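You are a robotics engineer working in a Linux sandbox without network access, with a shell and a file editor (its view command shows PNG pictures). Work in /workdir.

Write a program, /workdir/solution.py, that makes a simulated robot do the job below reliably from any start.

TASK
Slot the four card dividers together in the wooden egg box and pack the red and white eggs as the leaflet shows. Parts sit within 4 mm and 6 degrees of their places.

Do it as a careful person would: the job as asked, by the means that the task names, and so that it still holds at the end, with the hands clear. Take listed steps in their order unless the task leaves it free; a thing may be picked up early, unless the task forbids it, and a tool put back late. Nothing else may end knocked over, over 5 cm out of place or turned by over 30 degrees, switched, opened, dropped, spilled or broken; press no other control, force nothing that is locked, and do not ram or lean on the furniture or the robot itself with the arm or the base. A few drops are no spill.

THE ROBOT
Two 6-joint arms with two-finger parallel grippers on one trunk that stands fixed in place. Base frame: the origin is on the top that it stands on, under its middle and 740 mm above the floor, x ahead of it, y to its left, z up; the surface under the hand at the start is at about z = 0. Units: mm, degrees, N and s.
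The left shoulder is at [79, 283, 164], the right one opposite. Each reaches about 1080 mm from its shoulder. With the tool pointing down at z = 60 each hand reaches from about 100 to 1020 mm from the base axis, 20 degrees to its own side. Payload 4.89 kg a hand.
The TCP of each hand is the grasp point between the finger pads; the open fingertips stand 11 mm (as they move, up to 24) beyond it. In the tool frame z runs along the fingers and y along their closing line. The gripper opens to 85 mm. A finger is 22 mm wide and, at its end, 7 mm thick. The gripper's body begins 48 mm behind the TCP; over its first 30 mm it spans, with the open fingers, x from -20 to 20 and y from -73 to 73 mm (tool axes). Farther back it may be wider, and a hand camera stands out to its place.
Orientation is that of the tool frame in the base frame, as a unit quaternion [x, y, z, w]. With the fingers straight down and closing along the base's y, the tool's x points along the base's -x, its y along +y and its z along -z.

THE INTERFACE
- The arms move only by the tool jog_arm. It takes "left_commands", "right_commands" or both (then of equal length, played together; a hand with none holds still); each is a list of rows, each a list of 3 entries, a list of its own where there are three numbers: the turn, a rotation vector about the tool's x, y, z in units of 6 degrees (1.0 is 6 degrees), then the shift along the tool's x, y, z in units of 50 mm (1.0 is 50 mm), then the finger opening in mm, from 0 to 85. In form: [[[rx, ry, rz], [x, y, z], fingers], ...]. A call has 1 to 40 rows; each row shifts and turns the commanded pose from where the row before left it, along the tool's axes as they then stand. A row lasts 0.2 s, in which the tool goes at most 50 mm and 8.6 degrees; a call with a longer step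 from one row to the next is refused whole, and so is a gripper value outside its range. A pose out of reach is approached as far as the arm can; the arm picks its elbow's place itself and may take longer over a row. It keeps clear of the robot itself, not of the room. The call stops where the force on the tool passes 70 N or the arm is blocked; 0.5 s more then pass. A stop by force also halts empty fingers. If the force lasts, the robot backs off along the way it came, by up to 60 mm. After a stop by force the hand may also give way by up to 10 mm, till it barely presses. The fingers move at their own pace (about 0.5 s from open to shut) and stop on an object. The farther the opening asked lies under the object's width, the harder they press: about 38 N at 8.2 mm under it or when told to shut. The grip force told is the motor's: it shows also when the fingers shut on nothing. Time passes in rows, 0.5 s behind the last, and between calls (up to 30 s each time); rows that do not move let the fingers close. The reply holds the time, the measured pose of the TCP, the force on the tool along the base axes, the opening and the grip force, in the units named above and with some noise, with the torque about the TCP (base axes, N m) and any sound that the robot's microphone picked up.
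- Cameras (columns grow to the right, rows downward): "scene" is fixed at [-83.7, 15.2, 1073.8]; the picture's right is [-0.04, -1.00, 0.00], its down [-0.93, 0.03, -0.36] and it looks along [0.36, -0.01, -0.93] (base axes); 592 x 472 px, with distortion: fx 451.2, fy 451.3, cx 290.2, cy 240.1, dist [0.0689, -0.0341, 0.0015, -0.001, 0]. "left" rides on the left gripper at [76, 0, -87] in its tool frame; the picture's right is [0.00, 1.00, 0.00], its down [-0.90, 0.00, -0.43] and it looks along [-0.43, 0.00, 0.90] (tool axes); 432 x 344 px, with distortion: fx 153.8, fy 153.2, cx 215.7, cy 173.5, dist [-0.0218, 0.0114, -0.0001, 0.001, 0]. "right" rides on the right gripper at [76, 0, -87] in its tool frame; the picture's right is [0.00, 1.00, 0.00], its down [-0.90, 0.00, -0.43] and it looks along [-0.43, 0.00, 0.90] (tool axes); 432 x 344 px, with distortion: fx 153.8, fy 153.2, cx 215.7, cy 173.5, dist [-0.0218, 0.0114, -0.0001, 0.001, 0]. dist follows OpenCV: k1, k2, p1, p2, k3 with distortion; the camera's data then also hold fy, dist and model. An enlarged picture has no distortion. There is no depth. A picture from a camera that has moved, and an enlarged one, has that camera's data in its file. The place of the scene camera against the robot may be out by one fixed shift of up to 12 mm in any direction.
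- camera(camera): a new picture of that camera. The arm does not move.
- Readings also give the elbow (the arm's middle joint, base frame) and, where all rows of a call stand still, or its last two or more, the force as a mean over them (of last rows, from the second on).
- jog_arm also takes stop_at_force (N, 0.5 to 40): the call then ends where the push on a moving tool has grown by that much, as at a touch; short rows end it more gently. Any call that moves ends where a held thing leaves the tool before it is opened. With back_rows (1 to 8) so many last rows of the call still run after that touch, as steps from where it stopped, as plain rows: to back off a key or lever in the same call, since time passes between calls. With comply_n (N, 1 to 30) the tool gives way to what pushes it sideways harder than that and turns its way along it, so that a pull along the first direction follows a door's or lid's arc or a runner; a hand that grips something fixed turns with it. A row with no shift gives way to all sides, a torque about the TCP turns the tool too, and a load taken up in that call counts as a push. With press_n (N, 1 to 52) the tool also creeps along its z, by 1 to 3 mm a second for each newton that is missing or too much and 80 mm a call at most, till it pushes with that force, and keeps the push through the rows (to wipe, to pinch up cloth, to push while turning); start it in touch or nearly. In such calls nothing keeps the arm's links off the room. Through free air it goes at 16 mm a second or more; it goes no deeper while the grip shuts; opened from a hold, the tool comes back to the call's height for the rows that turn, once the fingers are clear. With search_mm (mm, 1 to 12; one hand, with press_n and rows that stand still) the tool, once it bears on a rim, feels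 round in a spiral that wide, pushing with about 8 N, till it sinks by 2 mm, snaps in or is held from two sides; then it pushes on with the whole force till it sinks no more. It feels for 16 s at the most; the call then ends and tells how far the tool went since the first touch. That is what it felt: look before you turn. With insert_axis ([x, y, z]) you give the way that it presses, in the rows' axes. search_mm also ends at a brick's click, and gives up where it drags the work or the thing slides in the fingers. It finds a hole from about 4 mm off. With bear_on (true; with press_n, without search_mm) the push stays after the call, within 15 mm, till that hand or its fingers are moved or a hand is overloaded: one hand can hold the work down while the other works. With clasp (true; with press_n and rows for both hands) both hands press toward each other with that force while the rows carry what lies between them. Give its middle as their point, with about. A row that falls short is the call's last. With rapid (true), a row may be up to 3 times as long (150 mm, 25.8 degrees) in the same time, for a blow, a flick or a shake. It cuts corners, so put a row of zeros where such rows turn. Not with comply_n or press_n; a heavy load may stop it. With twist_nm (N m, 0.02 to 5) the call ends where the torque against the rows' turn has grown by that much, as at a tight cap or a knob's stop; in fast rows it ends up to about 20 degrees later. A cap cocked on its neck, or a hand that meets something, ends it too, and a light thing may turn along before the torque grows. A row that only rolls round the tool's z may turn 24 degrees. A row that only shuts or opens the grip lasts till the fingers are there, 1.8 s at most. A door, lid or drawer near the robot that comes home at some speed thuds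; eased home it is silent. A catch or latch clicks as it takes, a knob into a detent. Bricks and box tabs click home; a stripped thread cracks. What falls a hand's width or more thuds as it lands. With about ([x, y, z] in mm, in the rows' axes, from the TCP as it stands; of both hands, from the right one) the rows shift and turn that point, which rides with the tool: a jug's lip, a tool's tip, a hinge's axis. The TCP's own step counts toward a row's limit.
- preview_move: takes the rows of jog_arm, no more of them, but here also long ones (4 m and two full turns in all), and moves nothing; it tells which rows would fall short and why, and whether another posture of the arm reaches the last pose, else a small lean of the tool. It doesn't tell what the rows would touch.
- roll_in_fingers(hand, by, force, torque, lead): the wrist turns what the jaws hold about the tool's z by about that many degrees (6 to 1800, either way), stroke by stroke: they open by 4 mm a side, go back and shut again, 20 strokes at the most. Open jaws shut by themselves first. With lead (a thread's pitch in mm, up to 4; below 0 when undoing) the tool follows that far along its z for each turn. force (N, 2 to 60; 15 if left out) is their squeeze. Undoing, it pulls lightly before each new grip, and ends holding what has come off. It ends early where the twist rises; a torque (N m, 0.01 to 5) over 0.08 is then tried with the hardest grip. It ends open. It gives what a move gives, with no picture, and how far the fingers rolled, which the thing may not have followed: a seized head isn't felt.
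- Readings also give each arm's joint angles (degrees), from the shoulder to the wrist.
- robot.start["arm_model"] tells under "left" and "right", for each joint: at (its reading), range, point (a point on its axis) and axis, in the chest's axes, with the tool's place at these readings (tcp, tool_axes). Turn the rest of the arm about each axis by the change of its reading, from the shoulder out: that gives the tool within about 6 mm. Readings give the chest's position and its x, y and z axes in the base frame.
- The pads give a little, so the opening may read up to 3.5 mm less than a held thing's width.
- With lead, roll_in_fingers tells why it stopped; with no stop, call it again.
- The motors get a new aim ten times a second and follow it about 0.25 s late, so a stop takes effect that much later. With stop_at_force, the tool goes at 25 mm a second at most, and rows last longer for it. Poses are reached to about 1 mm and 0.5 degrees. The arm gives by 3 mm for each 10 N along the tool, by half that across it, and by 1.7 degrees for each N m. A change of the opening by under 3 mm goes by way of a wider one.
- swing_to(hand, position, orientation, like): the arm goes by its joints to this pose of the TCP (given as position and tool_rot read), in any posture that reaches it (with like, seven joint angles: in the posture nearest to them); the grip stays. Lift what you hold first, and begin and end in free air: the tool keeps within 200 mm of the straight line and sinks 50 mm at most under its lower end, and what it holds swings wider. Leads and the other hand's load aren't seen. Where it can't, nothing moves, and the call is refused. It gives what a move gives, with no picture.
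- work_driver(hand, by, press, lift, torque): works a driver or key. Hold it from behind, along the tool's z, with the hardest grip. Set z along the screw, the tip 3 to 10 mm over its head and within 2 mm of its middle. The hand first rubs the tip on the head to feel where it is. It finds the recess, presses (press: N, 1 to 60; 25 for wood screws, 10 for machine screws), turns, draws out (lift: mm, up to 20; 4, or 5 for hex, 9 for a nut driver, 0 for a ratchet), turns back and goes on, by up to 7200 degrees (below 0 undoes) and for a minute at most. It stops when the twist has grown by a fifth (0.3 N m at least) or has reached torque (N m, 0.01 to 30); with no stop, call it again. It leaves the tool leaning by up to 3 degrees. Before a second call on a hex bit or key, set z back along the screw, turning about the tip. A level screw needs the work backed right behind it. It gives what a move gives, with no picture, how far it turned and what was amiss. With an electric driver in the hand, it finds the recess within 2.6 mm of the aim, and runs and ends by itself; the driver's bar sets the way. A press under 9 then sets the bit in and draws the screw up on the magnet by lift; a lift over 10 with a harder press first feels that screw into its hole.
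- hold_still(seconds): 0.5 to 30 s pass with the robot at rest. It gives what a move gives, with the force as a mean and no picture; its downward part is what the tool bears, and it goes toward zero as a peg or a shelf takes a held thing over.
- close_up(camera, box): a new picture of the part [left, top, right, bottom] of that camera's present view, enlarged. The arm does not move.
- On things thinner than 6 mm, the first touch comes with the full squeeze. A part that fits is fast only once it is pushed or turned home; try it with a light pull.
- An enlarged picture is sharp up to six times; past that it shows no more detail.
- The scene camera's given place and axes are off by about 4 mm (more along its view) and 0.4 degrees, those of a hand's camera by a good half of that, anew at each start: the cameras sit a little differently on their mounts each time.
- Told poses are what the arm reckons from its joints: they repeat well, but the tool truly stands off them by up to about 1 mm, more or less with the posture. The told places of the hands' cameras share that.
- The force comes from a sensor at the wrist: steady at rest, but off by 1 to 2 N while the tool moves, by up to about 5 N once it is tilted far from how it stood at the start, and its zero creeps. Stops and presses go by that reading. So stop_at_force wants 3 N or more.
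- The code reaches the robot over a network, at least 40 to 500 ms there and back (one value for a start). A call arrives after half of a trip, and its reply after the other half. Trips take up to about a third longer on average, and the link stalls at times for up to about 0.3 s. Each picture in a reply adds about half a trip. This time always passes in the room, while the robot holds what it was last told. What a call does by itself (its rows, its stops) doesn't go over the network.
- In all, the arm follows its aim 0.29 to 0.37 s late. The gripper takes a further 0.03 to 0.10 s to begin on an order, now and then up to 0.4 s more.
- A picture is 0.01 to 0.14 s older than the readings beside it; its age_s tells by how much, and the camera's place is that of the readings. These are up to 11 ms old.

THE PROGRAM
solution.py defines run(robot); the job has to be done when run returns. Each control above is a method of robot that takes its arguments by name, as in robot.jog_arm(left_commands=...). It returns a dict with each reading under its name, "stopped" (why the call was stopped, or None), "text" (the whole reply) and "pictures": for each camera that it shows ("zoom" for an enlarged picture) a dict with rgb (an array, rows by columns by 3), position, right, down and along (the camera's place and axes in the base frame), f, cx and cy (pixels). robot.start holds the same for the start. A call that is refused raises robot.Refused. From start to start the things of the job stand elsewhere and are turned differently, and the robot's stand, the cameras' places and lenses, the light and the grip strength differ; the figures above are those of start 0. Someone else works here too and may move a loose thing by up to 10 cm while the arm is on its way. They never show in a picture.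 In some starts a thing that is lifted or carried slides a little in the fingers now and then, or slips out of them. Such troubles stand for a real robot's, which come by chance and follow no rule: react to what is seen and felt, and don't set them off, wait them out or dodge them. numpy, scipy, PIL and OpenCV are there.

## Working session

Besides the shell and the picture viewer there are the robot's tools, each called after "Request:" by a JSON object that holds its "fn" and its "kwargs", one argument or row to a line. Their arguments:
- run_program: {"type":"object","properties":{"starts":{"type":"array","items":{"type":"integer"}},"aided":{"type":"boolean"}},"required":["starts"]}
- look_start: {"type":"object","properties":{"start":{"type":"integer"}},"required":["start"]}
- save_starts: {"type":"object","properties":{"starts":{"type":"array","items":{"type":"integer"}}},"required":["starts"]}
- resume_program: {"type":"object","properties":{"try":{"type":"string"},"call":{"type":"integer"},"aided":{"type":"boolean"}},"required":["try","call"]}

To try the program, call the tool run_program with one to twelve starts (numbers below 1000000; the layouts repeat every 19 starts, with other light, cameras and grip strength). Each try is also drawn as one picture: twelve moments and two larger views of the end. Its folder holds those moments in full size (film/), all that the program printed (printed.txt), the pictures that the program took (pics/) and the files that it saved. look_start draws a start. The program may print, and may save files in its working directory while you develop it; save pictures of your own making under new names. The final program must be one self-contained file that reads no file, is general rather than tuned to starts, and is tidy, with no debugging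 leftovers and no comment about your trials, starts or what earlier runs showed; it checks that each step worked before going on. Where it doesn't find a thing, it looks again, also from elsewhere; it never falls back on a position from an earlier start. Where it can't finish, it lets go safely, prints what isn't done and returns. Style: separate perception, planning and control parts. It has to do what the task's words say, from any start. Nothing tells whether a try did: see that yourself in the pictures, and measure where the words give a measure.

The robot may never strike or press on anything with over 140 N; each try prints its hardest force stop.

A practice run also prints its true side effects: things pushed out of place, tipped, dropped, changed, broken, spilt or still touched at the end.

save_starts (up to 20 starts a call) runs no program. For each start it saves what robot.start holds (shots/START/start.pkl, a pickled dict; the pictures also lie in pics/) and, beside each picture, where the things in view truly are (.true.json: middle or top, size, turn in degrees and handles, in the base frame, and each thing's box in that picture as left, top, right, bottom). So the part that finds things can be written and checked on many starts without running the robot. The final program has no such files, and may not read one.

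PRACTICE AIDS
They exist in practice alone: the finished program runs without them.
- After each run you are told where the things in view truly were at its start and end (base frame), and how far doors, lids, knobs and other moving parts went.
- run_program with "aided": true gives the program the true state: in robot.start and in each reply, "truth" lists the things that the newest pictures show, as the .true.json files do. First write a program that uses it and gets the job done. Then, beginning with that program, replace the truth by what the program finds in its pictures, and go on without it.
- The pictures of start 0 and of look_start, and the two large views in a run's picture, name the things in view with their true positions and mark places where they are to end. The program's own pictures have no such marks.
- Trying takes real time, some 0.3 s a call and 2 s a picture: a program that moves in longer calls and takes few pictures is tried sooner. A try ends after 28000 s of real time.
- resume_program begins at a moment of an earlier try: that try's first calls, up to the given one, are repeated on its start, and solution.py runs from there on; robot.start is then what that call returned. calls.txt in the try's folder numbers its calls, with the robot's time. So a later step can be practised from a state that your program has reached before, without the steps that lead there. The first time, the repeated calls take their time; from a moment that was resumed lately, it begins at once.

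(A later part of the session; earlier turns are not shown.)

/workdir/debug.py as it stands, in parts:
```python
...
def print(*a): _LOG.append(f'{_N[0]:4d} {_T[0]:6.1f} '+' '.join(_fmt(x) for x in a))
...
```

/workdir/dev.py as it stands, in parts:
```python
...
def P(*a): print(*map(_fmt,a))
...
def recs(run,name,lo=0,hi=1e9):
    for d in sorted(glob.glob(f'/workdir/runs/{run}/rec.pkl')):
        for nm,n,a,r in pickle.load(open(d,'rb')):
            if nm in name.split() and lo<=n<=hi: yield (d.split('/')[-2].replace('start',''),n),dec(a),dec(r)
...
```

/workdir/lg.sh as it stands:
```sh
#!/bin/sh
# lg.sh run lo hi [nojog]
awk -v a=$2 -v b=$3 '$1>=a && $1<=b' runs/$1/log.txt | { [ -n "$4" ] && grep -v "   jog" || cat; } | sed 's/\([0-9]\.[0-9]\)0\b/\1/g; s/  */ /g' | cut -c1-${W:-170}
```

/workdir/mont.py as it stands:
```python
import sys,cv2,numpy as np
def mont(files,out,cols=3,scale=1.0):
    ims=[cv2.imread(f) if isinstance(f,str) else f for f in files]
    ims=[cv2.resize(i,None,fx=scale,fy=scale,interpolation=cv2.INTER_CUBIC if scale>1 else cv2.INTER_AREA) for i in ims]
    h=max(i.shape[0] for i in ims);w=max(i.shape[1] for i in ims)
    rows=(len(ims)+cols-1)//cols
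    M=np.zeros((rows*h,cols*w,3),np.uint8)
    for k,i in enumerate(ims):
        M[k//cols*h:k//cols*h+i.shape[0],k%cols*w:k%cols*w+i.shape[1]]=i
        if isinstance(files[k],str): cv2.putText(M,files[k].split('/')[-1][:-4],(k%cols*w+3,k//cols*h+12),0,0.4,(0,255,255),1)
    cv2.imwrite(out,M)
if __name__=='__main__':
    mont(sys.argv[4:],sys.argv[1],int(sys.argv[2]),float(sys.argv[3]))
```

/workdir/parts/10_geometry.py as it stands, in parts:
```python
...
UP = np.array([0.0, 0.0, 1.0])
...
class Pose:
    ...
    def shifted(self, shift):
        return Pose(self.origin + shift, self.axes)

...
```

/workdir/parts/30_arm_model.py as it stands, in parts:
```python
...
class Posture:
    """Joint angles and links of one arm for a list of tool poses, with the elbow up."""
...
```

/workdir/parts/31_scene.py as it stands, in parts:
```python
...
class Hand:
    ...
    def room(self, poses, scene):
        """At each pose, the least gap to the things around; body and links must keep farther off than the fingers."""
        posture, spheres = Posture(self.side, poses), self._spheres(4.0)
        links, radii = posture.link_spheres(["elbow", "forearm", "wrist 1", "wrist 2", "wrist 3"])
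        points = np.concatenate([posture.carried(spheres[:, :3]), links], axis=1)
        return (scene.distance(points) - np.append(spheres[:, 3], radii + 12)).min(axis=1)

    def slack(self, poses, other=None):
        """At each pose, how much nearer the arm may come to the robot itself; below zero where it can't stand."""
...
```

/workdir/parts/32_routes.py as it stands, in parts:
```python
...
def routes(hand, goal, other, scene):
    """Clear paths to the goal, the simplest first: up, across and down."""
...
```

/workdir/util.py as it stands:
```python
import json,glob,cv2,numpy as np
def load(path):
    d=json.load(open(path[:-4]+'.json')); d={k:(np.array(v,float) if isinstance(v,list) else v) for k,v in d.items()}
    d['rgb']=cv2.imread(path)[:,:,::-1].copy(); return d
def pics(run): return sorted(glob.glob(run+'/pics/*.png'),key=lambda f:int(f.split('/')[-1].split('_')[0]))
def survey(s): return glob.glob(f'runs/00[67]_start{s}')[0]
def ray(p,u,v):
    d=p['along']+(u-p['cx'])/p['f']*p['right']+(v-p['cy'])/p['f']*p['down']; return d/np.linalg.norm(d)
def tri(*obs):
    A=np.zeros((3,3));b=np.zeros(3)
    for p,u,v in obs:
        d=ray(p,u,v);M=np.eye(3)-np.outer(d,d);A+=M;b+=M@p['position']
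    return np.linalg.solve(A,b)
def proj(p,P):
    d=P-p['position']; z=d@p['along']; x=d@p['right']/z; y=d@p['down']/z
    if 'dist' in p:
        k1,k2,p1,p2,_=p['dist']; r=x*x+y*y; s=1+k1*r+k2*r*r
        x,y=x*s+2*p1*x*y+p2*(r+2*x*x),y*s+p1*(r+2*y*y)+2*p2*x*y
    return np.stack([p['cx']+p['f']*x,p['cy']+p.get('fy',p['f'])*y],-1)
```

```bash
cd /workdir; ./lg.sh 014_start35 340 364; echo; ./lg.sh 014_start37 278 300; cat parts/32_routes.py
```

```text
 340 572.3 jog r 7 (228.8, 26.2, 121.2) F (-0.3, -0.3, -0.4) M (0.07, -0.08, 0.0) 49.9 0.0 
 341 572.3 measure_egg W[228.9 26.6 44.3] t0 13.88 => W[229.6 25.7 44.6] t0
 341 572.3 # take_egg
 341 572.3 next_egg_transfer => right W[89.1 17. 29.8] t0 g<[95.1 17.8 54.4] y-172.6 l16> o62 -> (0, 1) c112
 343 578.6 jog r 20 (110.4, 19.7, 107.5) F (-0.1, 0.0, -0.1) M (0.03, -0.04, -0.02) 62.9 0.1 
 344 578.6 measure_egg W[89.1 17. 29.8] t0 0.0 => W[89.2 16.4 29.8] t0
 345 580.6 jog r 2 (107.8, 18.6, 97.6) F (-0.3, -0.3, 0.0) M (0.08, -0.08, -0.02) 62.9 0.0 
 346 583.7 jog r 11 6.0 (95.0, 17.3, 54.1) F (-0.2, 0.0, 0.4) M (0.05, -0.08, -0.02) 62.9 0.0 
 347 585.5 jog r 1 (95.1, 17.3, 54.4) F (-0.3, -0.2, 0.3) M (0.09, -0.09, -0.03) 40.3 18.8 
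 348 586.6 jog r 1 (95.1, 17.3, 54.4) F (-0.1, -0.2, 0.7) M (0.07, -0.06, -0.03) 40.3 19.1 
 349 588.5 jog r 5 (95.1, 17.2, 68.8) F (-0.1, 0.3, -0.3) M (0.01, -0.06, -0.01) 40.3 18.9 
 349 588.5 # set_egg_down right
 351 591.4 jog l 8 (400.1, 334.6, 559.5) F (0.2, 0.2, -0.3) M (-0.03, 0.02, 0.02) 16.1 0.0 
 353 594.5 jog l 8 (449.6, 339.6, 429.8) F (0.4, 0.2, 0.0) M (-0.04, 0.06, 0.04) 16.1 0.1 
 355 597.4 jog l 8 (399.7, 335.4, 560.1) F (0.2, 0.5, -0.7) M (-0.08, 0.02, 0.03) 16.1 0.1 
 355 597.4 Looking again: the right hand has no clear way.
 355 597.4 # set_egg_down right
 357 600.5 jog l 8 (449.8, 339.9, 429.8) F (-0.1, 0.0, -0.4) M (-0.01, -0.02, 0.03) 16.1 0.1 
 359 603.5 jog l 8 (399.4, 335.2, 559.7) F (0.3, 0.1, -1.0) M (-0.01, 0.04, 0.03) 16.1 0.0 
 361 606.5 jog l 8 (450.2, 340.6, 429.6) F (0.1, 0.0, -0.2) M (0.0, 0.01, 0.03) 16.1 0.0 
 363 609.5 jog l 8 (400.2, 335.5, 559.7) F (-0.1, 0.0, -0.6) M (-0.01, 0.0, 0.03) 16.1 0.1 
 363 609.5 Looking again: the right hand has no clear way.
 363 609.5 # put_aside right
 363 609.5 table_release => <[110. 115. 53.6] y157.5 l16>

 278 395.5 measure_egg R[263.9 67.6 42.9] t1 b144 13.94 => R[264.4 65.7 44.6] t0
 278 395.5 # take_egg
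 278 395.5 next_egg_transfer => right R[ 220.1 -426.5 28.6] t0 g<[ 225.3 -423.3 53.2] y-149.2 l16> o62 -> (0, 0) c95
 280 400.9 jog r 18 (236.1, -415.8, 104.6) F (-1.4, 2.2, -0.1) M (-0.3, -0.17, 0.11) 62.8 0.0 
 281 400.9 measure_egg R[ 220.1 -426.5 28.6] t0 0.0 => R[ 219.5 -425.1 29.7] t0
 282 402.5 jog r 2 (233.9, -415.9, 97.4) F (-0.8, 1.9, 1.4) M (-0.23, -0.13, 0.1) 62.8 0.0 
 283 405.5 jog r 11 6.0 (223.2, -421.4, 54.0) F (-1.3, 1.7, 0.2) M (-0.22, -0.16, 0.1) 62.8 0.1 
 284 406.6 jog r 1 (223.2, -421.3, 54.2) F (-1.2, 1.2, 0.1) M (-0.17, -0.15, 0.08) 40.0 17.0 
 285 407.6 jog r 1 (223.2, -421.3, 54.2) F (-1.1, 1.1, -0.2) M (-0.15, -0.13, 0.07) 40.0 16.5 
 286 409.3 jog r 5 (223.1, -421.6, 68.9) F (-0.8, 1.4, -1.1) M (-0.2, -0.07, 0.07) 40.0 16.0 
 286 409.3 # set_egg_down right
 288 412.0 jog l 8 (400.0, 336.6, 559.7) F (0.2, -0.4, -0.5) M (0.05, 0.01, -0.04) 16.1 0.1 
 290 414.7 jog l 8 (449.3, 340.5, 429.7) F (0.0, -0.3, 0.1) M (0.03, -0.02, 0.01) 16.1 0.1 
 292 417.4 jog l 8 (400.2, 335.1, 559.9) F (0.1, -0.2, -0.3) M (0.02, 0.0, -0.03) 16.1 0.0 
 292 417.4 Looking again: the right hand has no clear way.
 292 417.4 # set_egg_down right
 294 420.3 jog l 8 (449.8, 339.4, 429.8) F (0.1, -0.4, -0.1) M (0.02, -0.01, -0.02) 16.1 0.1 
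 296 422.9 jog l 8 (400.2, 335.0, 560.0) F (0.1, -0.5, -0.8) M (0.05, 0.01, -0.04) 16.1 0.1 
 298 425.6 jog l 8 (449.8, 340.0, 430.0) F (-0.2, -0.4, 0.1) M (0.03, -0.04, -0.01) 16.1 0.1 
 300 428.2 jog l 8 (399.8, 335.5, 560.4) F (0.3, -0.4, -0.6) M (0.03, 0.04, -0.04) 16.1 0.1 
 300 428.2 Looking again: the right hand has no clear way.
 300 428.2 # put_aside right
 300 428.2 table_release => <[ 500. -395. 53.5] y-89.3 l16>
# =============================================================================
# Planning: routes and viewpoints
# =============================================================================

TRAVEL_ROOM = 12.0          # kept from all things on the way
TRAVEL_HEIGHT = 76.0        # fingers and load cross the table above any loose egg
SURVEY_HEIGHT = 440.0


def parking_places(side):
    """Poses in which an idle hand may wait; the outer ones swing its shoulder off the table."""
    if side == "left":
        return [Pose(np.array(place), pointing_down(0)) for place in ([450.0, 340, 430], [400.0, 335, 560])]
    places = ([450.0, -470, 430], [330.0, -720, 380], [150.0, -790, 380], [420.0, -330, 560])
    return [Pose(np.array(place), pointing_down(bearing(place - SHOULDER))) for place in places]


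def straight(start, goal):
    count = int(max(span(start.origin, goal.origin) / 12, np.linalg.norm(start.turn_to(goal)) / 5)) + 1
    return [start.toward(goal, (k + 1) / count) for k in range(count)]


def by_joints(side, start, goal):
    ends = Posture(side, [start, goal]).joints
    count = int((np.abs(ends[1] - ends[0]) / [1.5, 1.5, 2, 3, 3, 5]).max()) + 1
    return [tool_pose(side, joints) for joints in np.linspace(*ends, count + 1)[1:]]


def routes(hand, goal, other, scene):
    """Clear paths to the goal, the simplest first: up, across and down."""
    least_slack = min(0.0, hand.slack([hand.pose], other)[0] - 2)
    outermost = np.concatenate([finger_spheres(hand.opening)] + ([] if hand.load is None else [hand.load.spheres]))

    def reachable(path):
        smooth = (np.abs(np.diff(Posture(hand.side, path).joints, axis=0)) < 20).all()
        return smooth and hand.slack(path, other).min() >= least_slack

    def open_way(path):
        lowest = (Posture(hand.side, path).carried(outermost[:, :3])[..., 2] - outermost[:, 3]).min()
        return lowest > TRAVEL_HEIGHT and reachable(path) and hand.room(path, scene).min() > TRAVEL_ROOM

    def climbs(pose):
        """Straight ways up from a pose to where there is room to travel."""
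        least_room = min(hand.room([pose], scene)[0], 2.0) - 2.0
        found = []
        for lift in (0, 20, 45, 70, 95, 150, 230, 330):
            path = [pose] + straight(pose, pose.shifted(UP * lift))
            if lift and (path[-1].origin[2] > 500 or not reachable(path) or hand.room(path, scene).min() < least_room):
                break
            if open_way(path[-1:]):
                found.append(path)
        return found

    pairs = sorted(itertools.product(climbs(hand.pose), climbs(goal)), key=lambda pair: len(pair[0]) + len(pair[1]))
    for up, down in pairs:
        for across in (straight(up[-1], down[-1]), by_joints(hand.side, up[-1], down[-1])):
            if open_way(up[-1:] + across):
                yield up + across + down[::-1]

    chance = np.random.default_rng(0)
    for _ in range(150 if pairs else 0):
        up, down = pairs[chance.integers(len(pairs))]
        middle = Posture(hand.side, [up[-1], down[-1]]).joints.mean(axis=0)
        via = tool_pose(hand.side, middle + chance.normal(0, [20, 20, 25, 25, 15, 40]))
        if open_way([via]):
            across = by_joints(hand.side, up[-1], via) + by_joints(hand.side, via, down[-1])
            if open_way(across):
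                yield up + across + down[::-1]


def viewpoints(hand, target, height, wanted, scene):
    """Poses with the tool this high and its camera over the target: first the near ones that show the wanted points."""
    offsets = (0.0, -0.2 * height, 0.3 * height, 0.6 * height)
    poses = [Pose(np.append(target[:2], height) + (offset + 30) * heading(yaw), pointing_down(yaw))
             for offset in offsets for yaw in range(-180, 180, 15)]
    usable = (hand.slack(poses) > 5) & (hand.room(poses, scene) > TRAVEL_ROOM)
    costs = hand.travel_cost(poses) + 400 * np.repeat(np.abs(offsets), 24) / height
    for point in wanted:
        costs += [3 * max(-10 - pose.to_local(point)[0], 0) for pose in poses]
    return [poses[k] for k in np.argsort(costs) if usable[k]]


def calibration_poses(hand, scene):
    """Poses over the box that differ in their turn about the tool and in their height."""
    poses = [Pose(np.append(scene.box.origin[:2], 115.0), pointing_down(yaw)) for yaw in range(-180, 180, 10)]
    high = [pose.shifted(UP * 150) for pose in poses]
    usable = np.flatnonzero((hand.slack(poses) > 0) & (hand.slack(high) > 0) & (hand.room(poses, scene) > TRAVEL_ROOM))
    if not len(usable):
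        return []
    rolls = Posture(hand.side, poses).joints[usable, 5]
    first, middle, last = (usable[np.abs(rolls - roll).argmin()] for roll in (-70, 20, 110))
    return [high[first], poses[first], poses[middle], poses[last], high[last]]
```

```bash
cd /workdir && cat parts/31_scene.py parts/33_grasps.py
```

```text
# =============================================================================
# Planning: what stands where, and how much room a hand has
# =============================================================================

SIDE_LIMIT = 612.0          # the arms stay to the right of this y
UNSEEN_HEIGHT = 300.0       # before the first look, anything may stand this high
RACK_HALF_SIZE, CLOTH_HEIGHT = (95.0, 24.0), 66.0


def prism_distance(sideways, upward):
    """Signed distance from an upright prism, given the distances from its side and its top."""
    return np.hypot(np.maximum(sideways, 0), np.maximum(upward, 0)) + np.minimum(np.maximum(sideways, upward), 0)


class Patch:
    """A region of the table."""

    def __init__(self, mask=np.zeros(MAP_POINTS.shape[:2], bool)):
        self.mask = mask
        self.distances = np.full(mask.shape, 1000.0)
        if mask.any():
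            self.distances = (ndimage.distance_transform_edt(~mask) - ndimage.distance_transform_edt(mask)) * MAP_STEP

    def distance(self, points):
        cells = np.round((points[..., :2] - MAP_POINTS[0, 0, :2]) / MAP_STEP).astype(int)
        cells = np.clip(cells, 0, np.array(self.mask.shape) - 1)
        return self.distances[cells[..., 0], cells[..., 1]]


@dataclass
class Scene:
    leaflet: Pose = None
    plan: dict = None                               # cell -> colour
    box: Pose = None
    tray: Patch = field(default_factory=Patch)
    cloth: Patch = field(default_factory=Patch)
    rack: list = field(default_factory=list)        # the poses that cards have in it
    cards: list = field(default_factory=list)       # those not yet in the box
    filled: list = field(default_factory=list)      # the grooves that hold a card
    eggs: list = field(default_factory=list)        # loose and packed
    failed: list = field(default_factory=list)      # tool poses at which taking or setting down didn't work

    def remove(self, thing):
        self.eggs = [egg for egg in self.eggs if egg is not thing]
        self.cards = [card for card in self.cards if card is not thing]

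    def without(self, thing):
        scene = replace(self)
        scene.remove(thing)
        return scene

    def missing_cards(self):
        """For each card that hasn't been found, whether its slots belong on top."""
        found = [card.slots_up for card in self.cards] + [groove in GROOVES[:2] for groove in self.filled]
        return ([True] * (2 - found.count(True)) + [False] * (2 - found.count(False)))[:len(GROOVES) - len(found)]

    def eggs_missing(self):
        colours = [egg.colour for egg in self.eggs]
        return any(colours.count(colour) < list(self.plan.values()).count(colour) for colour in ("red", "white"))

    def all_cards(self):
        return self.cards + [Card(self.box @ groove, groove in GROOVES[:2]) for groove in self.filled]

    def groove_of(self, card):
        """The groove in which this card sits as it should, or None."""
        for groove in GROOVES[:2] if card.slots_up else GROOVES[2:]:
            ends = (self.box @ groove).to_local(card.pose.to_world([[-70, 0, 0], [70, 0, 0]]))
            if groove not in self.filled and np.abs(np.abs(ends) - [70, 0, 0]).max() < 3:
                return groove
        return None

    def left_to_do(self):
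        cells = CELLS if self.box is None or self.plan is None else self.open_cells()
        return f"{len(GROOVES) - len(self.filled)} dividers and {len(cells)} eggs are not in their places"

    def in_box(self, point):
        return bool(np.abs(self.box.to_local(point)[:2]).max() < BOX_OUTER)

    def behind_box(self, point, eye):
        """Whether the box may hide part of a thing that lies beside it."""
        thing, eye = self.box.to_local([point, eye])
        wall = np.abs(thing[:2]).argmax()
        return thing[2] < BOX_RIM and abs(thing[wall]) > BOX_OUTER > eye[wall] * np.sign(thing[wall])

    def move_box(self, box):
        """Take the box's new place, along with what lies in it."""
        if self.box is not None:
            box = Pose(box.origin, turn(UP * (self.box.yaw + wrap(box.yaw - self.box.yaw, 90))))
            self.eggs = [egg.moved(box @ self.box.inverse()) if self.in_box(egg.centre) else egg for egg in self.eggs]
        self.box = box

    def support(self, point):
        """The height of what an egg rests on here."""
        if self.in_box(point):
            return self.box.origin[2] + BOX_FLOOR
        if any((np.abs(slot.to_local(point)[:2]) < RACK_HALF_SIZE).all() for slot in self.rack):
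            return RACK_HEIGHT
        return TRAY_PLATE if self.tray.distance(point) < 0 else 0.0

    def cell_of(self, egg):
        """The cell in which this egg sits as the leaflet shows, or None."""
        for cell in CELLS:
            offset = egg.centre - cell_centre(self.box, cell)
            if self.plan[cell] == egg.colour and egg.tilt < 5 and np.hypot(*offset[:2]) < 3 and abs(offset[2]) < 5:
                return cell
        return None

    def loose_eggs(self):
        return [egg for egg in self.eggs if self.cell_of(egg) is None]

    def open_cells(self):
        packed = [self.cell_of(egg) for egg in self.eggs]
        return [cell for cell in CELLS if cell not in packed]

    def distance(self, points):
        """How far these points lie from anything but the robot."""
        if self.leaflet is None:
            return points[..., 2] - UNSEEN_HEIGHT
        sheet = sheet_frame(self.leaflet).to_local(points)
        beyond = np.stack([sheet[..., 2], np.abs(sheet[..., 1]) - LEAFLET_WIDTH / 2,
                           points[..., 2] - LEAFLET_LENGTH * np.cos(np.radians(LEAFLET_LEAN))])
        back_wall = self.leaflet.origin[0] + LEAFLET_DEPTH + 20 - points[..., 0]
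        distance = np.minimum.reduce([points[..., 2], beyond.max(axis=0) - 5, back_wall, SIDE_LIMIT - points[..., 1]])
        low = points[..., 2] < 150
        distance[low] = np.minimum(distance[low], self.distance_from_things(points[low]))
        return distance

    def distance_from_things(self, points):
        heights = points[:, 2]
        cloth = self.cloth.distance(points)
        parts = [prism_distance(self.tray.distance(points) + 8, heights - TRAY_CUPS),
                 prism_distance(cloth, heights - np.clip(25 - cloth, 25, CLOTH_HEIGHT))]
        if self.box is not None:
            out = np.abs(self.box.to_local(points)[:, :2]).max(axis=1)
            parts.append(prism_distance(out - BOX_OUTER, heights - BOX_FLOOR))
            parts.append(prism_distance(np.maximum(out - BOX_OUTER, BOX_INNER - out), heights - BOX_RIM))
        parts += [block_distance(card.pose.to_local(points), CARD_MIDDLE.origin, CARD_HALF_SIZE)
                  for card in self.all_cards()]
        parts += [block_distance(slot.to_local(points), -UP * RACK_CARD_TOP, [*RACK_HALF_SIZE, RACK_HEIGHT])
                  for slot in self.rack]
        for egg in self.eggs:
            spheres = egg.spheres[::3]
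            parts.append((cdist(points, spheres[:, :3]) - spheres[:, 3]).min(axis=1))
        return np.minimum.reduce(parts)


@dataclass(frozen=True, eq=False)
class Hand:
    """An arm as planning sees it; its load is an egg or a card in the tool's frame."""
    side: str
    pose: Pose
    opening: float
    load: object = None

    @property
    def posture(self):
        return Posture(self.side, [self.pose])

    def _spheres(self, body_margin):
        parts = [finger_spheres(self.opening), hand_spheres(self.opening) + [0, 0, 0, body_margin]]
        return np.concatenate(parts + ([] if self.load is None else [self.load.spheres]))

    def room(self, poses, scene):
        """At each pose, the least gap to the things around; body and links must keep farther off than the fingers."""
        posture, spheres = Posture(self.side, poses), self._spheres(4.0)
        links, radii = posture.link_spheres(["elbow", "forearm", "wrist 1", "wrist 2", "wrist 3"])
        points = np.concatenate([posture.carried(spheres[:, :3]), links], axis=1)
        return (scene.distance(points) - np.append(spheres[:, 3], radii + 12)).min(axis=1)

    def slack(self, poses, other=None):
        """At each pose, how much nearer the arm may come to the robot itself; below zero where it can't stand."""
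        posture, spheres = Posture(self.side, poses), self._spheres(0.0)
        spheres = spheres[(spheres[:, 3] > 1) | (spheres[:, 2] > fingertip_reach(self.opening) - 2)]
        hand = posture.carried(spheres[:, :3]), spheres[:, 3]
        wrist = posture.link_spheres(["wrist 1", "wrist 2", "wrist 3"])
        links = posture.link_spheres(["shoulder", "upper arm", "elbow", "forearm"])
        trunk = ["foot", "column", "shoulder", "upper arm"]
        gaps = [posture.distance(hand[0], trunk + ["forearm"]) - hand[1] - 27,
                posture.distance(wrist[0], trunk) - wrist[1] - 27]
        gaps += [post_distance(points) - radii - margin for (points, radii), margin in ((hand, 10), (wrist, 20), (links, 20))]
        if other is not None:
            second, frame = other.posture, other.pose
            for points, radii in (hand, wrist, links):
                gripper = block_distance(frame.to_local(points), [20, 0, -65], [80, 75, 105])
                gaps.append(np.minimum(second.distance(points), gripper) - radii - 27)
        return np.where(posture.in_range, np.concatenate(gaps, axis=1).min(axis=1), -1000.0)

    def travel_cost(self, poses):
        """The largest joint turn that each pose takes from here."""
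        return np.abs(Posture(self.side, poses).joints - self.posture.joints).max(axis=1)


# =============================================================================
# Planning: grasps and places to put things down
# =============================================================================

HOVER = 55.0                # a hand takes its last look this far before a grasp
CARD_OPENING, CARD_GRIP_DEPTH = 20.0, 14.0
MEETING_GAP = 130.0         # a hand comes straight at the other's card from this far
CELL_OPENING = 50.0         # fits between the packed eggs
CELL_GRIP_HEIGHT = 29.5     # of the fingertips over the blunt end: they stay just above the dividers
MOST_LEAN = 68.0


@dataclass(frozen=True, eq=False)
class Transfer:
    """Which hand takes a thing, how, and where the thing is to end."""
    side: str
    thing: object
    grasp: Pose
    opening: float
    goal: object        # a groove, a cell, or an egg as it is to lie on the table
    cost: float

    @property
    def by_edges(self):
        return isinstance(self.thing, Card) and abs(self.thing.pose.axes[:, 1] @ self.grasp.axes[:, 1]) < 0.5


def grasp_costs(hand, poses, scene, least_room=1.5):
    """What speaks against closing or opening the fingers at each pose; infinite where the hand doesn't fit."""
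    costs = np.array([80.0 * sum(span(pose.origin, bad.origin) < 12 and np.linalg.norm(pose.turn_to(bad)) < 25
                                 for bad in scene.failed) for pose in poses])
    for back in (0.0, HOVER, HOVER / 3):
        alive = np.flatnonzero(np.isfinite(costs))
        if len(alive):
            backed = [poses[k].backed(back) for k in alive]
            room, slack = hand.room(backed, scene), hand.slack(backed)
            tightness = 6 * np.maximum(8 - room, 0) + 2 * np.maximum(10 - slack, 0)
            costs[alive] = np.where((room > least_room) & (slack > 0), np.maximum(costs[alive], tightness), np.inf)
    return costs


def idle_place(hand, poses, other):
    """A place at which the other hand is out of the way of all these poses, or None."""
    return next((place for place in parking_places(other.side)
                 if hand.slack(poses, replace(other, pose=place)).min() > 0), None)


def workable(hand, pose, other, scene):
    """Whether the hand can come to this pose and leave it again."""
    above = [pose.shifted(UP * 95), pose.backed(HOVER).shifted(UP * 45)]
    return (replace(hand, load=None).room(above, scene).min() > TRAVEL_ROOM + 2
            and idle_place(hand, [pose, pose.backed(HOVER), *above], other) is not None)


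def cheapest_pose(hand, poses, costs, other, scene):
    """The workable pose that costs least, and its cost; None and infinity if there is none."""
    for k in np.argsort(costs)[:12]:
        if np.isfinite(costs[k]) and workable(hand, poses[k], other, scene):
            return poses[k], costs[k]
    return None, np.inf


def lean_of(pose):
    return angle_between(pose.axes[:, 2], -UP)


def pressing_pose(hand, point, other, scene):
    """A pose with the shut fingertips on this point, or None."""
    poses = [Pose(point + UP * PAD_HALF_WIDTH * abs(np.sin(np.radians(pitch))), pointing_down(yaw, pitch))
             .backed(fingertip_reach(0)) for yaw in range(0, 360, 15) for pitch in (0, 15, -15, 30, -30)]
    hand = replace(hand, opening=0.0)
    costs = grasp_costs(hand, [pose.shifted(UP * 8) for pose in poses], scene) + 0.1 * hand.travel_cost(poses)
    return cheapest_pose(hand, poses, costs + [2 * lean_of(pose) for pose in poses], other, scene)[0]


def card_release(hand, groove, other, scene):
    """The tool's pose when the card that it holds sits in the groove, and its cost."""
    seat = scene.box @ groove
    poses = [place @ hand.load.pose.inverse() for place in (seat, seat @ HALF_TURN)]
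    empty = replace(hand, opening=CARD_OPENING, load=None)
    return cheapest_pose(hand, poses, grasp_costs(empty, poses, scene) + 0.1 * hand.travel_cost(poses), other, scene)


def top_grasp(card, yaw, pitch):
    """The tool's pose when it pinches a card with this pose by the middle of its top edge."""
    depth = CARD_GRIP_DEPTH - PAD_HALF_WIDTH * abs(np.sin(np.radians(pitch)))
    return card @ Pose(-UP * depth, pointing_down(yaw, pitch)).backed(fingertip_reach(0))


def holding(hand, grasp, thing):
    return replace(hand, pose=grasp, load=thing.moved(grasp.inverse()))


def card_transfer(hand, card, groove, other, scene):
    """The most upright way for this hand to take a card by the middle of its top edge, or None."""
    hand, scene = replace(hand, opening=CARD_OPENING, load=None), scene.without(card)
    if angle_between(card.pose.axes[:, 2], UP) > 50:
        return None
    for lean in (0, 10, 20, 30, 40):
        options = []
        for yaw, pitch in itertools.product((0, 180), {lean, -lean}):
            grasp = top_grasp(card.pose, yaw, pitch)
            _, cost = cheapest_pose(hand, [grasp], grasp_costs(hand, [grasp], scene), other, scene)
            if np.isfinite(cost):
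                cost += card_release(holding(hand, grasp, card), groove, other, scene)[1]
            if np.isfinite(cost):
                options.append(Transfer(hand.side, card, grasp, CARD_OPENING, groove, cost + 2 * lean))
        if options:
            return min(options, key=lambda option: option.cost)
    return None


def meeting_poses(giver, taker, groove, scene):
    """Where the hand that holds a card by its edges offers it, and where the other pinches it; or None."""
    held, taker = giver.load.pose, replace(taker, opening=CARD_OPENING, load=None)
    for pitch, z, x, swing, yaw in itertools.product((0, 20, -20), (150, 210), (300, 370, 230), (0, 25, -25), (0, 180)):
        across = heading(swing + (90 if taker.side == "left" else -90))
        top, face = unit(across + UP), unit(across - UP) * np.sign(held.axes[2, 1])
        card = Pose(np.array([x, 0.0, z]), np.column_stack([np.cross(face, top), face, top]))
        offer, grasp = card @ held.inverse(), top_grasp(card, yaw, pitch)
        hands = replace(giver, pose=offer), holding(taker, grasp, replace(giver.load, pose=card))
        if all(a.slack([a.pose])[0] > 5 and a.slack([a.pose.backed(MEETING_GAP)], b)[0] > 0
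               and a.room([a.pose, a.pose.backed(MEETING_GAP)], scene).min() > TRAVEL_ROOM + 5
               for a, b in (hands, hands[::-1])) and card_release(hands[1], groove, giver, scene)[0] is not None:
            return offer, grasp
    return None


def edge_transfer(hand, card, groove, other, scene):
    """Lift a lying card by its two long edges, near one end, to pass it to the other hand; or None."""
    scene, options = scene.without(card), []
    along = card.pose.axes[:, 0]
    face = Pose(card.centre, np.column_stack([along, np.cross(card.face, along), card.face]))
    for (play, penalty), offset in itertools.product(((12.0, 0.0), (5.0, 25.0)), (62, -62, 50, -50)):
        opened = replace(hand, opening=CARD_HEIGHT + play, load=None)
        poses = [face @ Pose(np.array([offset, 0.0, 0.0]), pointing_down(yaw)).backed(fingertip_reach(CARD_HEIGHT) + 6)
                 for yaw in (0, 180)]
        pose, cost = cheapest_pose(opened, poses, grasp_costs(opened, poses, scene, 0.8), other, scene)
        if pose is not None and lean_of(pose) < 50:
            cost += penalty - abs(offset) - 8 * min(opened.room([pose.backed(-10)], scene)[0], 1.0)
            options.append(Transfer(hand.side, card, pose.backed(-6), opened.opening, groove, cost))
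    return next((option for option in sorted(options, key=lambda option: option.cost)[:4]
                 if meeting_poses(holding(replace(hand, opening=CARD_HEIGHT), option.grasp, card), other, groove, scene)),
                None)


def card_drag(hand, card, other, scene):
    """The fingertips' pose on a fallen card and a shift that gives it more room and lays it flatter; or None."""
    scene, options = scene.without(card), []
    pose = pressing_pose(hand, card.centre + UP * 12 * (1 - card.face[2]), other, scene)
    if pose is None:
        return None
    body = card.pose.to_world(block_corners(np.linspace(-80, 80, 41), [0], [0, -14, -CARD_HEIGHT])) + UP * 3
    fingers = card.pose.to_world(block_corners([-60, 60], [0], [6, -CARD_HEIGHT - 6])) + UP * 14
    for angle, length in itertools.product(range(0, 360, 30), (25, 45, 65)):
        shift = length * heading(card.pose.yaw + angle)
        sweep = np.linspace(0, 1, 12)[:, None] * shift
        rubbing = np.maximum(1.5 - scene.distance(body + sweep[:, None]), 0).sum(axis=1)
        path = [pose.shifted(step + UP * 5) for step in sweep]
        if replace(hand, opening=0.0).room(path, scene).min() > 1 and hand.slack(path).min() > 0:
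            room = np.minimum(scene.distance(fingers + shift), 14).reshape(2, 2).min(axis=1).max()
            options.append((room - 0.3 * rubbing.mean() - 0.01 * length + 0.4 * min(shift @ card.face, 20), shift))
    return (pose, max(options, key=lambda option: option[0])[1]) if options else None


def egg_release(hand, goal, other, scene):
    """The tool's pose when the egg that it holds is at its goal, and its cost."""
    axis = hand.pose.axes @ hand.load.axis
    axes = turn_onto(axis, UP) @ hand.pose.axes
    in_cell = goal in CELLS
    centre = cell_centre(scene.box, goal) if in_cell else goal.centre
    if in_cell:
        turns = scene.box.yaw + 45 - bearing(axes[:, 1]) + np.arange(0, 360, 90)
    elif goal.tilt < 1:
        turns = np.arange(0, 360, 15)
    else:
        axes, turns = turn(UP * (bearing(goal.axis) - bearing(axis))) @ hand.pose.axes, [0]
        axes = turn_onto(axes @ hand.load.axis, goal.axis) @ axes
    poses = [Pose(centre, turn(UP * angle) @ axes) @ Pose(-hand.load.centre, np.eye(3)) for angle in turns]
    empty = replace(hand, opening=release_opening(hand.load, in_cell), load=None)
    costs = grasp_costs(empty, [pose.shifted(UP * 7 * in_cell) for pose in poses], scene, 0.5)
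    if in_cell:
        costs += [0.15 * span(pose.to_world(CAMERA_IN_TOOL)[:2], scene.box.origin[:2]) for pose in poses]
    return cheapest_pose(hand, poses, costs + 0.1 * hand.travel_cost(poses), other, scene)


def release_opening(held, in_cell):
    return CELL_OPENING if in_cell else min(held.width([0, 1, 0]) + 20, 85.0)


def free_spots(scene, near):
    """Bare places on the table, the roomiest and nearest first."""
    points = grid(np.arange(110.0, 600.0, 15.0), np.arange(-620.0, 480.0, 15.0), 3.0).reshape(-1, 3)
    room = scene.distance_from_things(points)
    beside = np.abs(scene.leaflet.to_local(points) - [LEAFLET_DEPTH, 0, 0])[:, :2] - [LEAFLET_DEPTH, LEAFLET_WIDTH / 2]
    failed = [cdist(points[:, :2], [pose.origin[:2]])[:, 0] for pose in scene.failed]
    room = np.minimum.reduce([room, beside.max(axis=1), post_distance(points) - 30, *failed])
    reach = np.linalg.norm(np.abs(points[:, :2]) - np.abs(SHOULDER[:2]), axis=1)
    scores = np.where((room > 45) & (reach > 300), np.minimum(room, 85) - 0.04 * cdist(points, [near])[:, 0], -np.inf)
    spots = []
    while np.isfinite(scores.max()) and len(spots) < 12:
        spots.append(points[scores.argmax()] * [1, 1, 0])
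        scores[cdist(points, spots[-1:])[:, 0] < 60] = -np.inf
    return spots


def table_release(hand, other, scene):
    """The tool's pose when its load, held as it is, rests on a bare spot; or None."""
    for spot in free_spots(scene, hand.pose.origin):
        poses = []
        for angle in range(0, 360, 30):
            pose = Pose(spot, turn(UP * angle) @ hand.pose.axes)
            spheres = hand.load.moved(pose).spheres
            poses.append(pose.shifted(-UP * (spheres[:, 2] - spheres[:, 3]).min()))
        costs = grasp_costs(hand, [pose.shifted(UP * 10) for pose in poses], scene) + 0.1 * hand.travel_cost(poses)
        pose, _ = cheapest_pose(hand, poses, costs, other, scene)
        if pose is not None:
            return pose
    return None


def _egg_frame(egg, point):
    """A frame with z along the egg's axis and y level."""
    return Pose(point, turn(UP * bearing(egg.axis)) @ turn([0, egg.tilt, 0]))


def _best_grasp(hand, egg, poses, extra, other, scene):
    """The best of these grasps, with the opening that suits it and its cost; or None."""
    poses = [pose for pose in poses if lean_of(pose) < MOST_LEAN]
    if not poses:
        return None
    base = extra + 0.03 * hand.travel_cost(poses)
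    base += np.array([0.02 * lean_of(pose) ** 2 + 100 * abs(pose.axes[2, 1]) for pose in poses])
    width = max(egg.width(pose.axes[:, 1]) for pose in poses)
    options = []
    for play, penalty in ((18.0, 0.0), (8.0, 20.0)):
        opened = replace(hand, opening=width + play, load=None)
        pose, cost = cheapest_pose(opened, poses, base + penalty + grasp_costs(opened, poses, scene), other, scene)
        if pose is not None:
            options.append(Transfer(hand.side, egg, pose, opened.opening, None, cost))
    return min(options, key=lambda option: option.cost, default=None)


def _with_goal(hand, grasps, goals, other, scene):
    """The grasp and the goal that cost least together, or None; the goals come best first."""
    best = None
    for option in sorted(filter(None, grasps), key=lambda option: option.cost)[:8]:
        loaded = holding(hand, option.grasp, option.thing)
        for rank, goal in enumerate(goals):
            if best is not None and best.cost < option.cost + 2 * rank + 15:
                break
            cost = option.cost + 2 * rank + egg_release(loaded, goal, other, scene)[1]
            if cost < (best.cost if best else np.inf):
                best = replace(option, goal=goal, cost=cost)
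    return best


def packing_transfer(hand, egg, cell, other, scene):
    """Take the egg along its axis, high enough up to set it into a cell; or None."""
    scene, grasps = scene.without(egg), []
    for pitch in (0, 8, -8, 16, -16):
        height = CELL_GRIP_HEIGHT - EGG_HALF_LENGTH + PAD_HALF_WIDTH * abs(np.sin(np.radians(pitch)))
        tips = [_egg_frame(egg, egg.centre) @ Pose(UP * height, pointing_down(yaw, pitch)) for yaw in range(0, 360, 10)]
        poses = [tip.backed(fingertip_reach(2 * EGG_RADIUS)) for tip in tips]
        grasps.append(_best_grasp(hand, egg, poses, 4.0 * abs(pitch), other, scene))
        if grasps[0] is not None and grasps[0].cost < 32:
            break
    return _with_goal(hand, grasps, [cell], other, scene)


def standing_transfer(hand, egg, other, scene):
    """Take the egg across its belly, at any slant to its axis, and stand it on a bare spot; or None."""
    goals = [Egg(egg.colour, spot, UP).resting_on(0.0) for spot in free_spots(scene.without(egg), egg.centre)]
    goals = [goal for goal in goals if egg.tilt > 5 or span(goal.centre, egg.centre) > 50]
    scene, grasps = scene.without(egg), []
    for pitch in range(-64, 65, 8):
        for depth in (8.0, 2.0, -4.0):
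            tips = [_egg_frame(egg, egg.belly) @ Pose(np.zeros(3), pointing_down(yaw, pitch)) for yaw in range(0, 360, 15)]
            poses = [tip.backed(fingertip_reach(2 * EGG_RADIUS) - depth) for tip in tips if abs(tip.axes[2, 1]) < 0.55]
            grasps.append(_best_grasp(hand, egg, poses, 0.02 * pitch ** 2 + (8 - depth) ** 2, other, scene))
            if grasps[-1] is not None:
                break
    return _with_goal(hand, grasps, goals, other, scene)


def shifting_transfer(hand, egg, other, scene):
    """Take a lying egg any way round and lay it where it can be stood up; or None."""
    scene, grasps = scene.without(egg), []
    for yaw, depth in itertools.product(range(0, 180, 15), (8.0, 1.0, -5.0)):
        width = egg.width(heading(yaw + 90))
        poses = [Pose((egg.centre + egg.belly) / 2, pointing_down(yaw + half, pitch)).backed(fingertip_reach(width) - depth)
                 for half in (0, 180) for pitch in (0, 20, -20, 40, -40)]
        grasps.append(_best_grasp(hand, egg, poses, 3 * (width - 2 * EGG_RADIUS) + (8 - depth) ** 2, other, scene))
    if not any(grasps):
        return None
    for spot, angle in itertools.product(free_spots(scene, egg.centre)[:4], (0, 45, -45, 90, -90, 135, -135, 180)):
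        axis = turn(UP * (bearing(egg.axis) + angle)) @ turn([0, min(egg.tilt, 115), 0]) @ UP
        goal = Egg(egg.colour, spot, axis).resting_on(0.0)
        option = _with_goal(hand, grasps, [goal], other, scene)
        if option and (standing_transfer(hand, goal, other, scene) or standing_transfer(other, goal, hand, scene)):
            return option
    return None


def adapted_transfer(transfer, egg, hand, scene):
    """The transfer fitted to the egg as it was measured last; None if it has to be planned anew."""
    known = transfer.thing
    if span(egg.centre, known.centre) > 8 or angle_between(egg.axis, known.axis) > 6 or scene.cell_of(egg):
        return None
    spin = wrap(bearing(egg.axis) - bearing(known.axis)) if egg.tilt > 30 else 0.0
    grasp = Pose(egg.centre, turn(UP * spin)) @ transfer.grasp.shifted(-known.centre)
    fits = replace(hand, opening=transfer.opening).room([grasp], scene.without(egg))[0] > 0.3
    return replace(transfer, thing=egg, grasp=grasp) if fits else None


def next_card_transfer(hands, scene):
    """The next card to go into the box: first those with their slots up. None if no hand can take one."""
    grooves = [groove for groove in GROOVES[:2] if groove not in scene.filled]
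    cards = [card for card in scene.cards if card.slots_up == bool(grooves)]
    grooves = grooves or [groove for groove in GROOVES[2:] if groove not in scene.filled]
    fallen = [card for card in cards if card.fallen]
    for way, (hand, other) in itertools.product((card_transfer, edge_transfer), (hands, hands[::-1])):
        options = [way(hand, card, grooves[0], other, scene) for card in fallen or cards]
        if any(options):
            return min(filter(None, options), key=lambda option: option.cost)
    return None


def next_egg_transfer(hands, scene):
    """The next move of an egg: red before white, and straight into a cell where that can be done."""
    open_cells, loose = scene.open_cells(), scene.loose_eggs()
    colour = "red" if any(scene.plan[cell] == "red" for cell in open_cells) else "white"
    astray = [egg for egg in loose if scene.in_box(egg.centre)]
    due = astray or [egg for egg in loose if egg.colour == colour]
    neighbours = [egg for egg in loose if egg not in due and any(span(egg.centre, e.centre) < 110 for e in due)]

    def into_cell(hand, egg, other, scene):
        cells = [cell for cell in open_cells if scene.plan[cell] == egg.colour == colour
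                 and all(e is egg or span(e.centre[:2], cell_centre(scene.box, cell)[:2]) > 48 for e in astray)]
        cell = max(cells, key=lambda cell: span(cell_centre(scene.box, cell), egg.centre), default=None)
        return cell and packing_transfer(hand, egg, cell, other, scene)

    for way, eggs in ((into_cell, due), (standing_transfer, due), (shifting_transfer, due),
                      (standing_transfer, neighbours), (shifting_transfer, neighbours)):
        for hand, other in (hands, hands[::-1]):
            options = [way(hand, egg, other, scene) for egg in eggs]
            if any(options):
                return min(filter(None, options), key=lambda option: option.cost)
    return None
```

```bash
cd /workdir && cat > t1.py <<'EOF'
from dev import *
for run,n in (('014_start35',349),('014_start37',286)):
    for key,a,r in list(recs(run,'egg_release',n,n))[-1:]:
        hand,goal,other,scene=a
        P(key,hand.pose,r)
        path=[hand.pose.shifted(UP*z) for z in (-15,0,10,20,30,45,70,95,150,230)]
        print('room',hand.room(path,scene)); print('room empty',replace(hand,load=None).room(path,scene)); print('slack',hand.slack(path),hand.slack(path,other)); print(Posture(hand.side,path).joints[[1,-1]])
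        g=r[0].shifted(UP*65); path=[g.shifted(UP*z) for z in (0,20,45,70,95,150,230)]
        print('room',hand.room(path,scene)); print('slack',hand.slack(path),hand.slack(path,other)); print(Posture(hand.side,path).joints[0])
        t=time.time(); print(next(routes(hand,g,other,scene),None) is not None,time.time()-t)
        P(scene.eggs)
EOF
timeout 550 python3 t1.py
```

```text
(014_35, 349) <[95.1 17.2 68.8] y-172.5 l16> (<[337.8  23.5  67.5] y135.5 l16>, 33.89)
room [  0.2  15.2  25.2  35.2  45.2  60.2  85.2 110.2 165.2 245.2]
room empty [ 29.3  44.3  54.3  64.3  74.3  89.3 114.3 133.  194.3 274.3]
slack [  6.5   5.3   1.3  -5.4 -10.4 -13.8 -13.8  -5.1  44.4  93.2] [  6.5   5.3   1.3  -5.4 -10.4 -13.8 -13.8  -5.1  44.4  93.2]
[[ 60.1   7.  126.  123.2  77.2  51.4]
 [ 60.1  -7.  102.5  85.6  77.2  51.4]]
room [ 28.7  43.2  63.9 148.9 173.9 204.8 237. ]
slack [99. 99. 99. 99. 99. 99. 99.] [99. 99. 99. 99. 99. 99. 99.]
[ 35.4   9.  114.2 120.4  74.   79.5]
False 0.0647125244140625
(W[  82.5 -277.5   29.6] t0, R[231.1  77.2  44.5] t0, R[332.1  77.6  44.1] t0, R[279.7  25.5  43.4] t0, R[333.4 -22.1  44.6] t0, R[228.5 -23.1  44. ] t0, W[280.   77.6  44.2] t0, W[229.6  25.7  44.6] t0)
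(014_37, 286) <[ 223.1 -421.6   68.9] y-149.3 l16> (<[318.7  21.6  67.5] y-133.4 l16>, 13.95)
room [  0.4  15.4  25.4  35.4  45.4  60.4  85.4 110.4 165.4 245.4]
room empty [ 29.4  44.4  54.4  63.3  71.3  84.1 106.7 128.7 194.4 274.4]
slack [ 3.7 -0.5 -2.1 -2.8 -2.4  0.2  5.3 10.4 29.  42.1] [ 3.7 -0.5 -2.1 -2.8 -2.4  0.2  5.3 10.4 29.  42.1]
[[-28.7 -39.6 156.1 108.  103.6 -58.4]
 [-28.7 -45.5 123.1  69.1 103.6 -58.4]]
room [ 42.   58.   76.1 148.9 173.9 228.9 279.8]
slack [80.7 80.7 80.7 80.7 80.7 80.7 80.7] [80.7 80.7 80.7 80.7 80.7 80.7 80.7]
[ 44.7  15.9 101.4 101.4  90.4  -1.8]
False 0.06444978713989258
(R[ 145.5 -302.9   28.4] t0, W[ 147.3 -212.8   20.3] t90 b-174, W[ 431.8 -136.5   29.4] t0, W[ 353.4 -148.6   33.7] t0, W[ 447.6 -254.3   29.9] t0, R[365.6  69.4  44.4] t0, R[370.1 -33.3  43.9] t0, R[264.4  65.7  44.6] t0)
```

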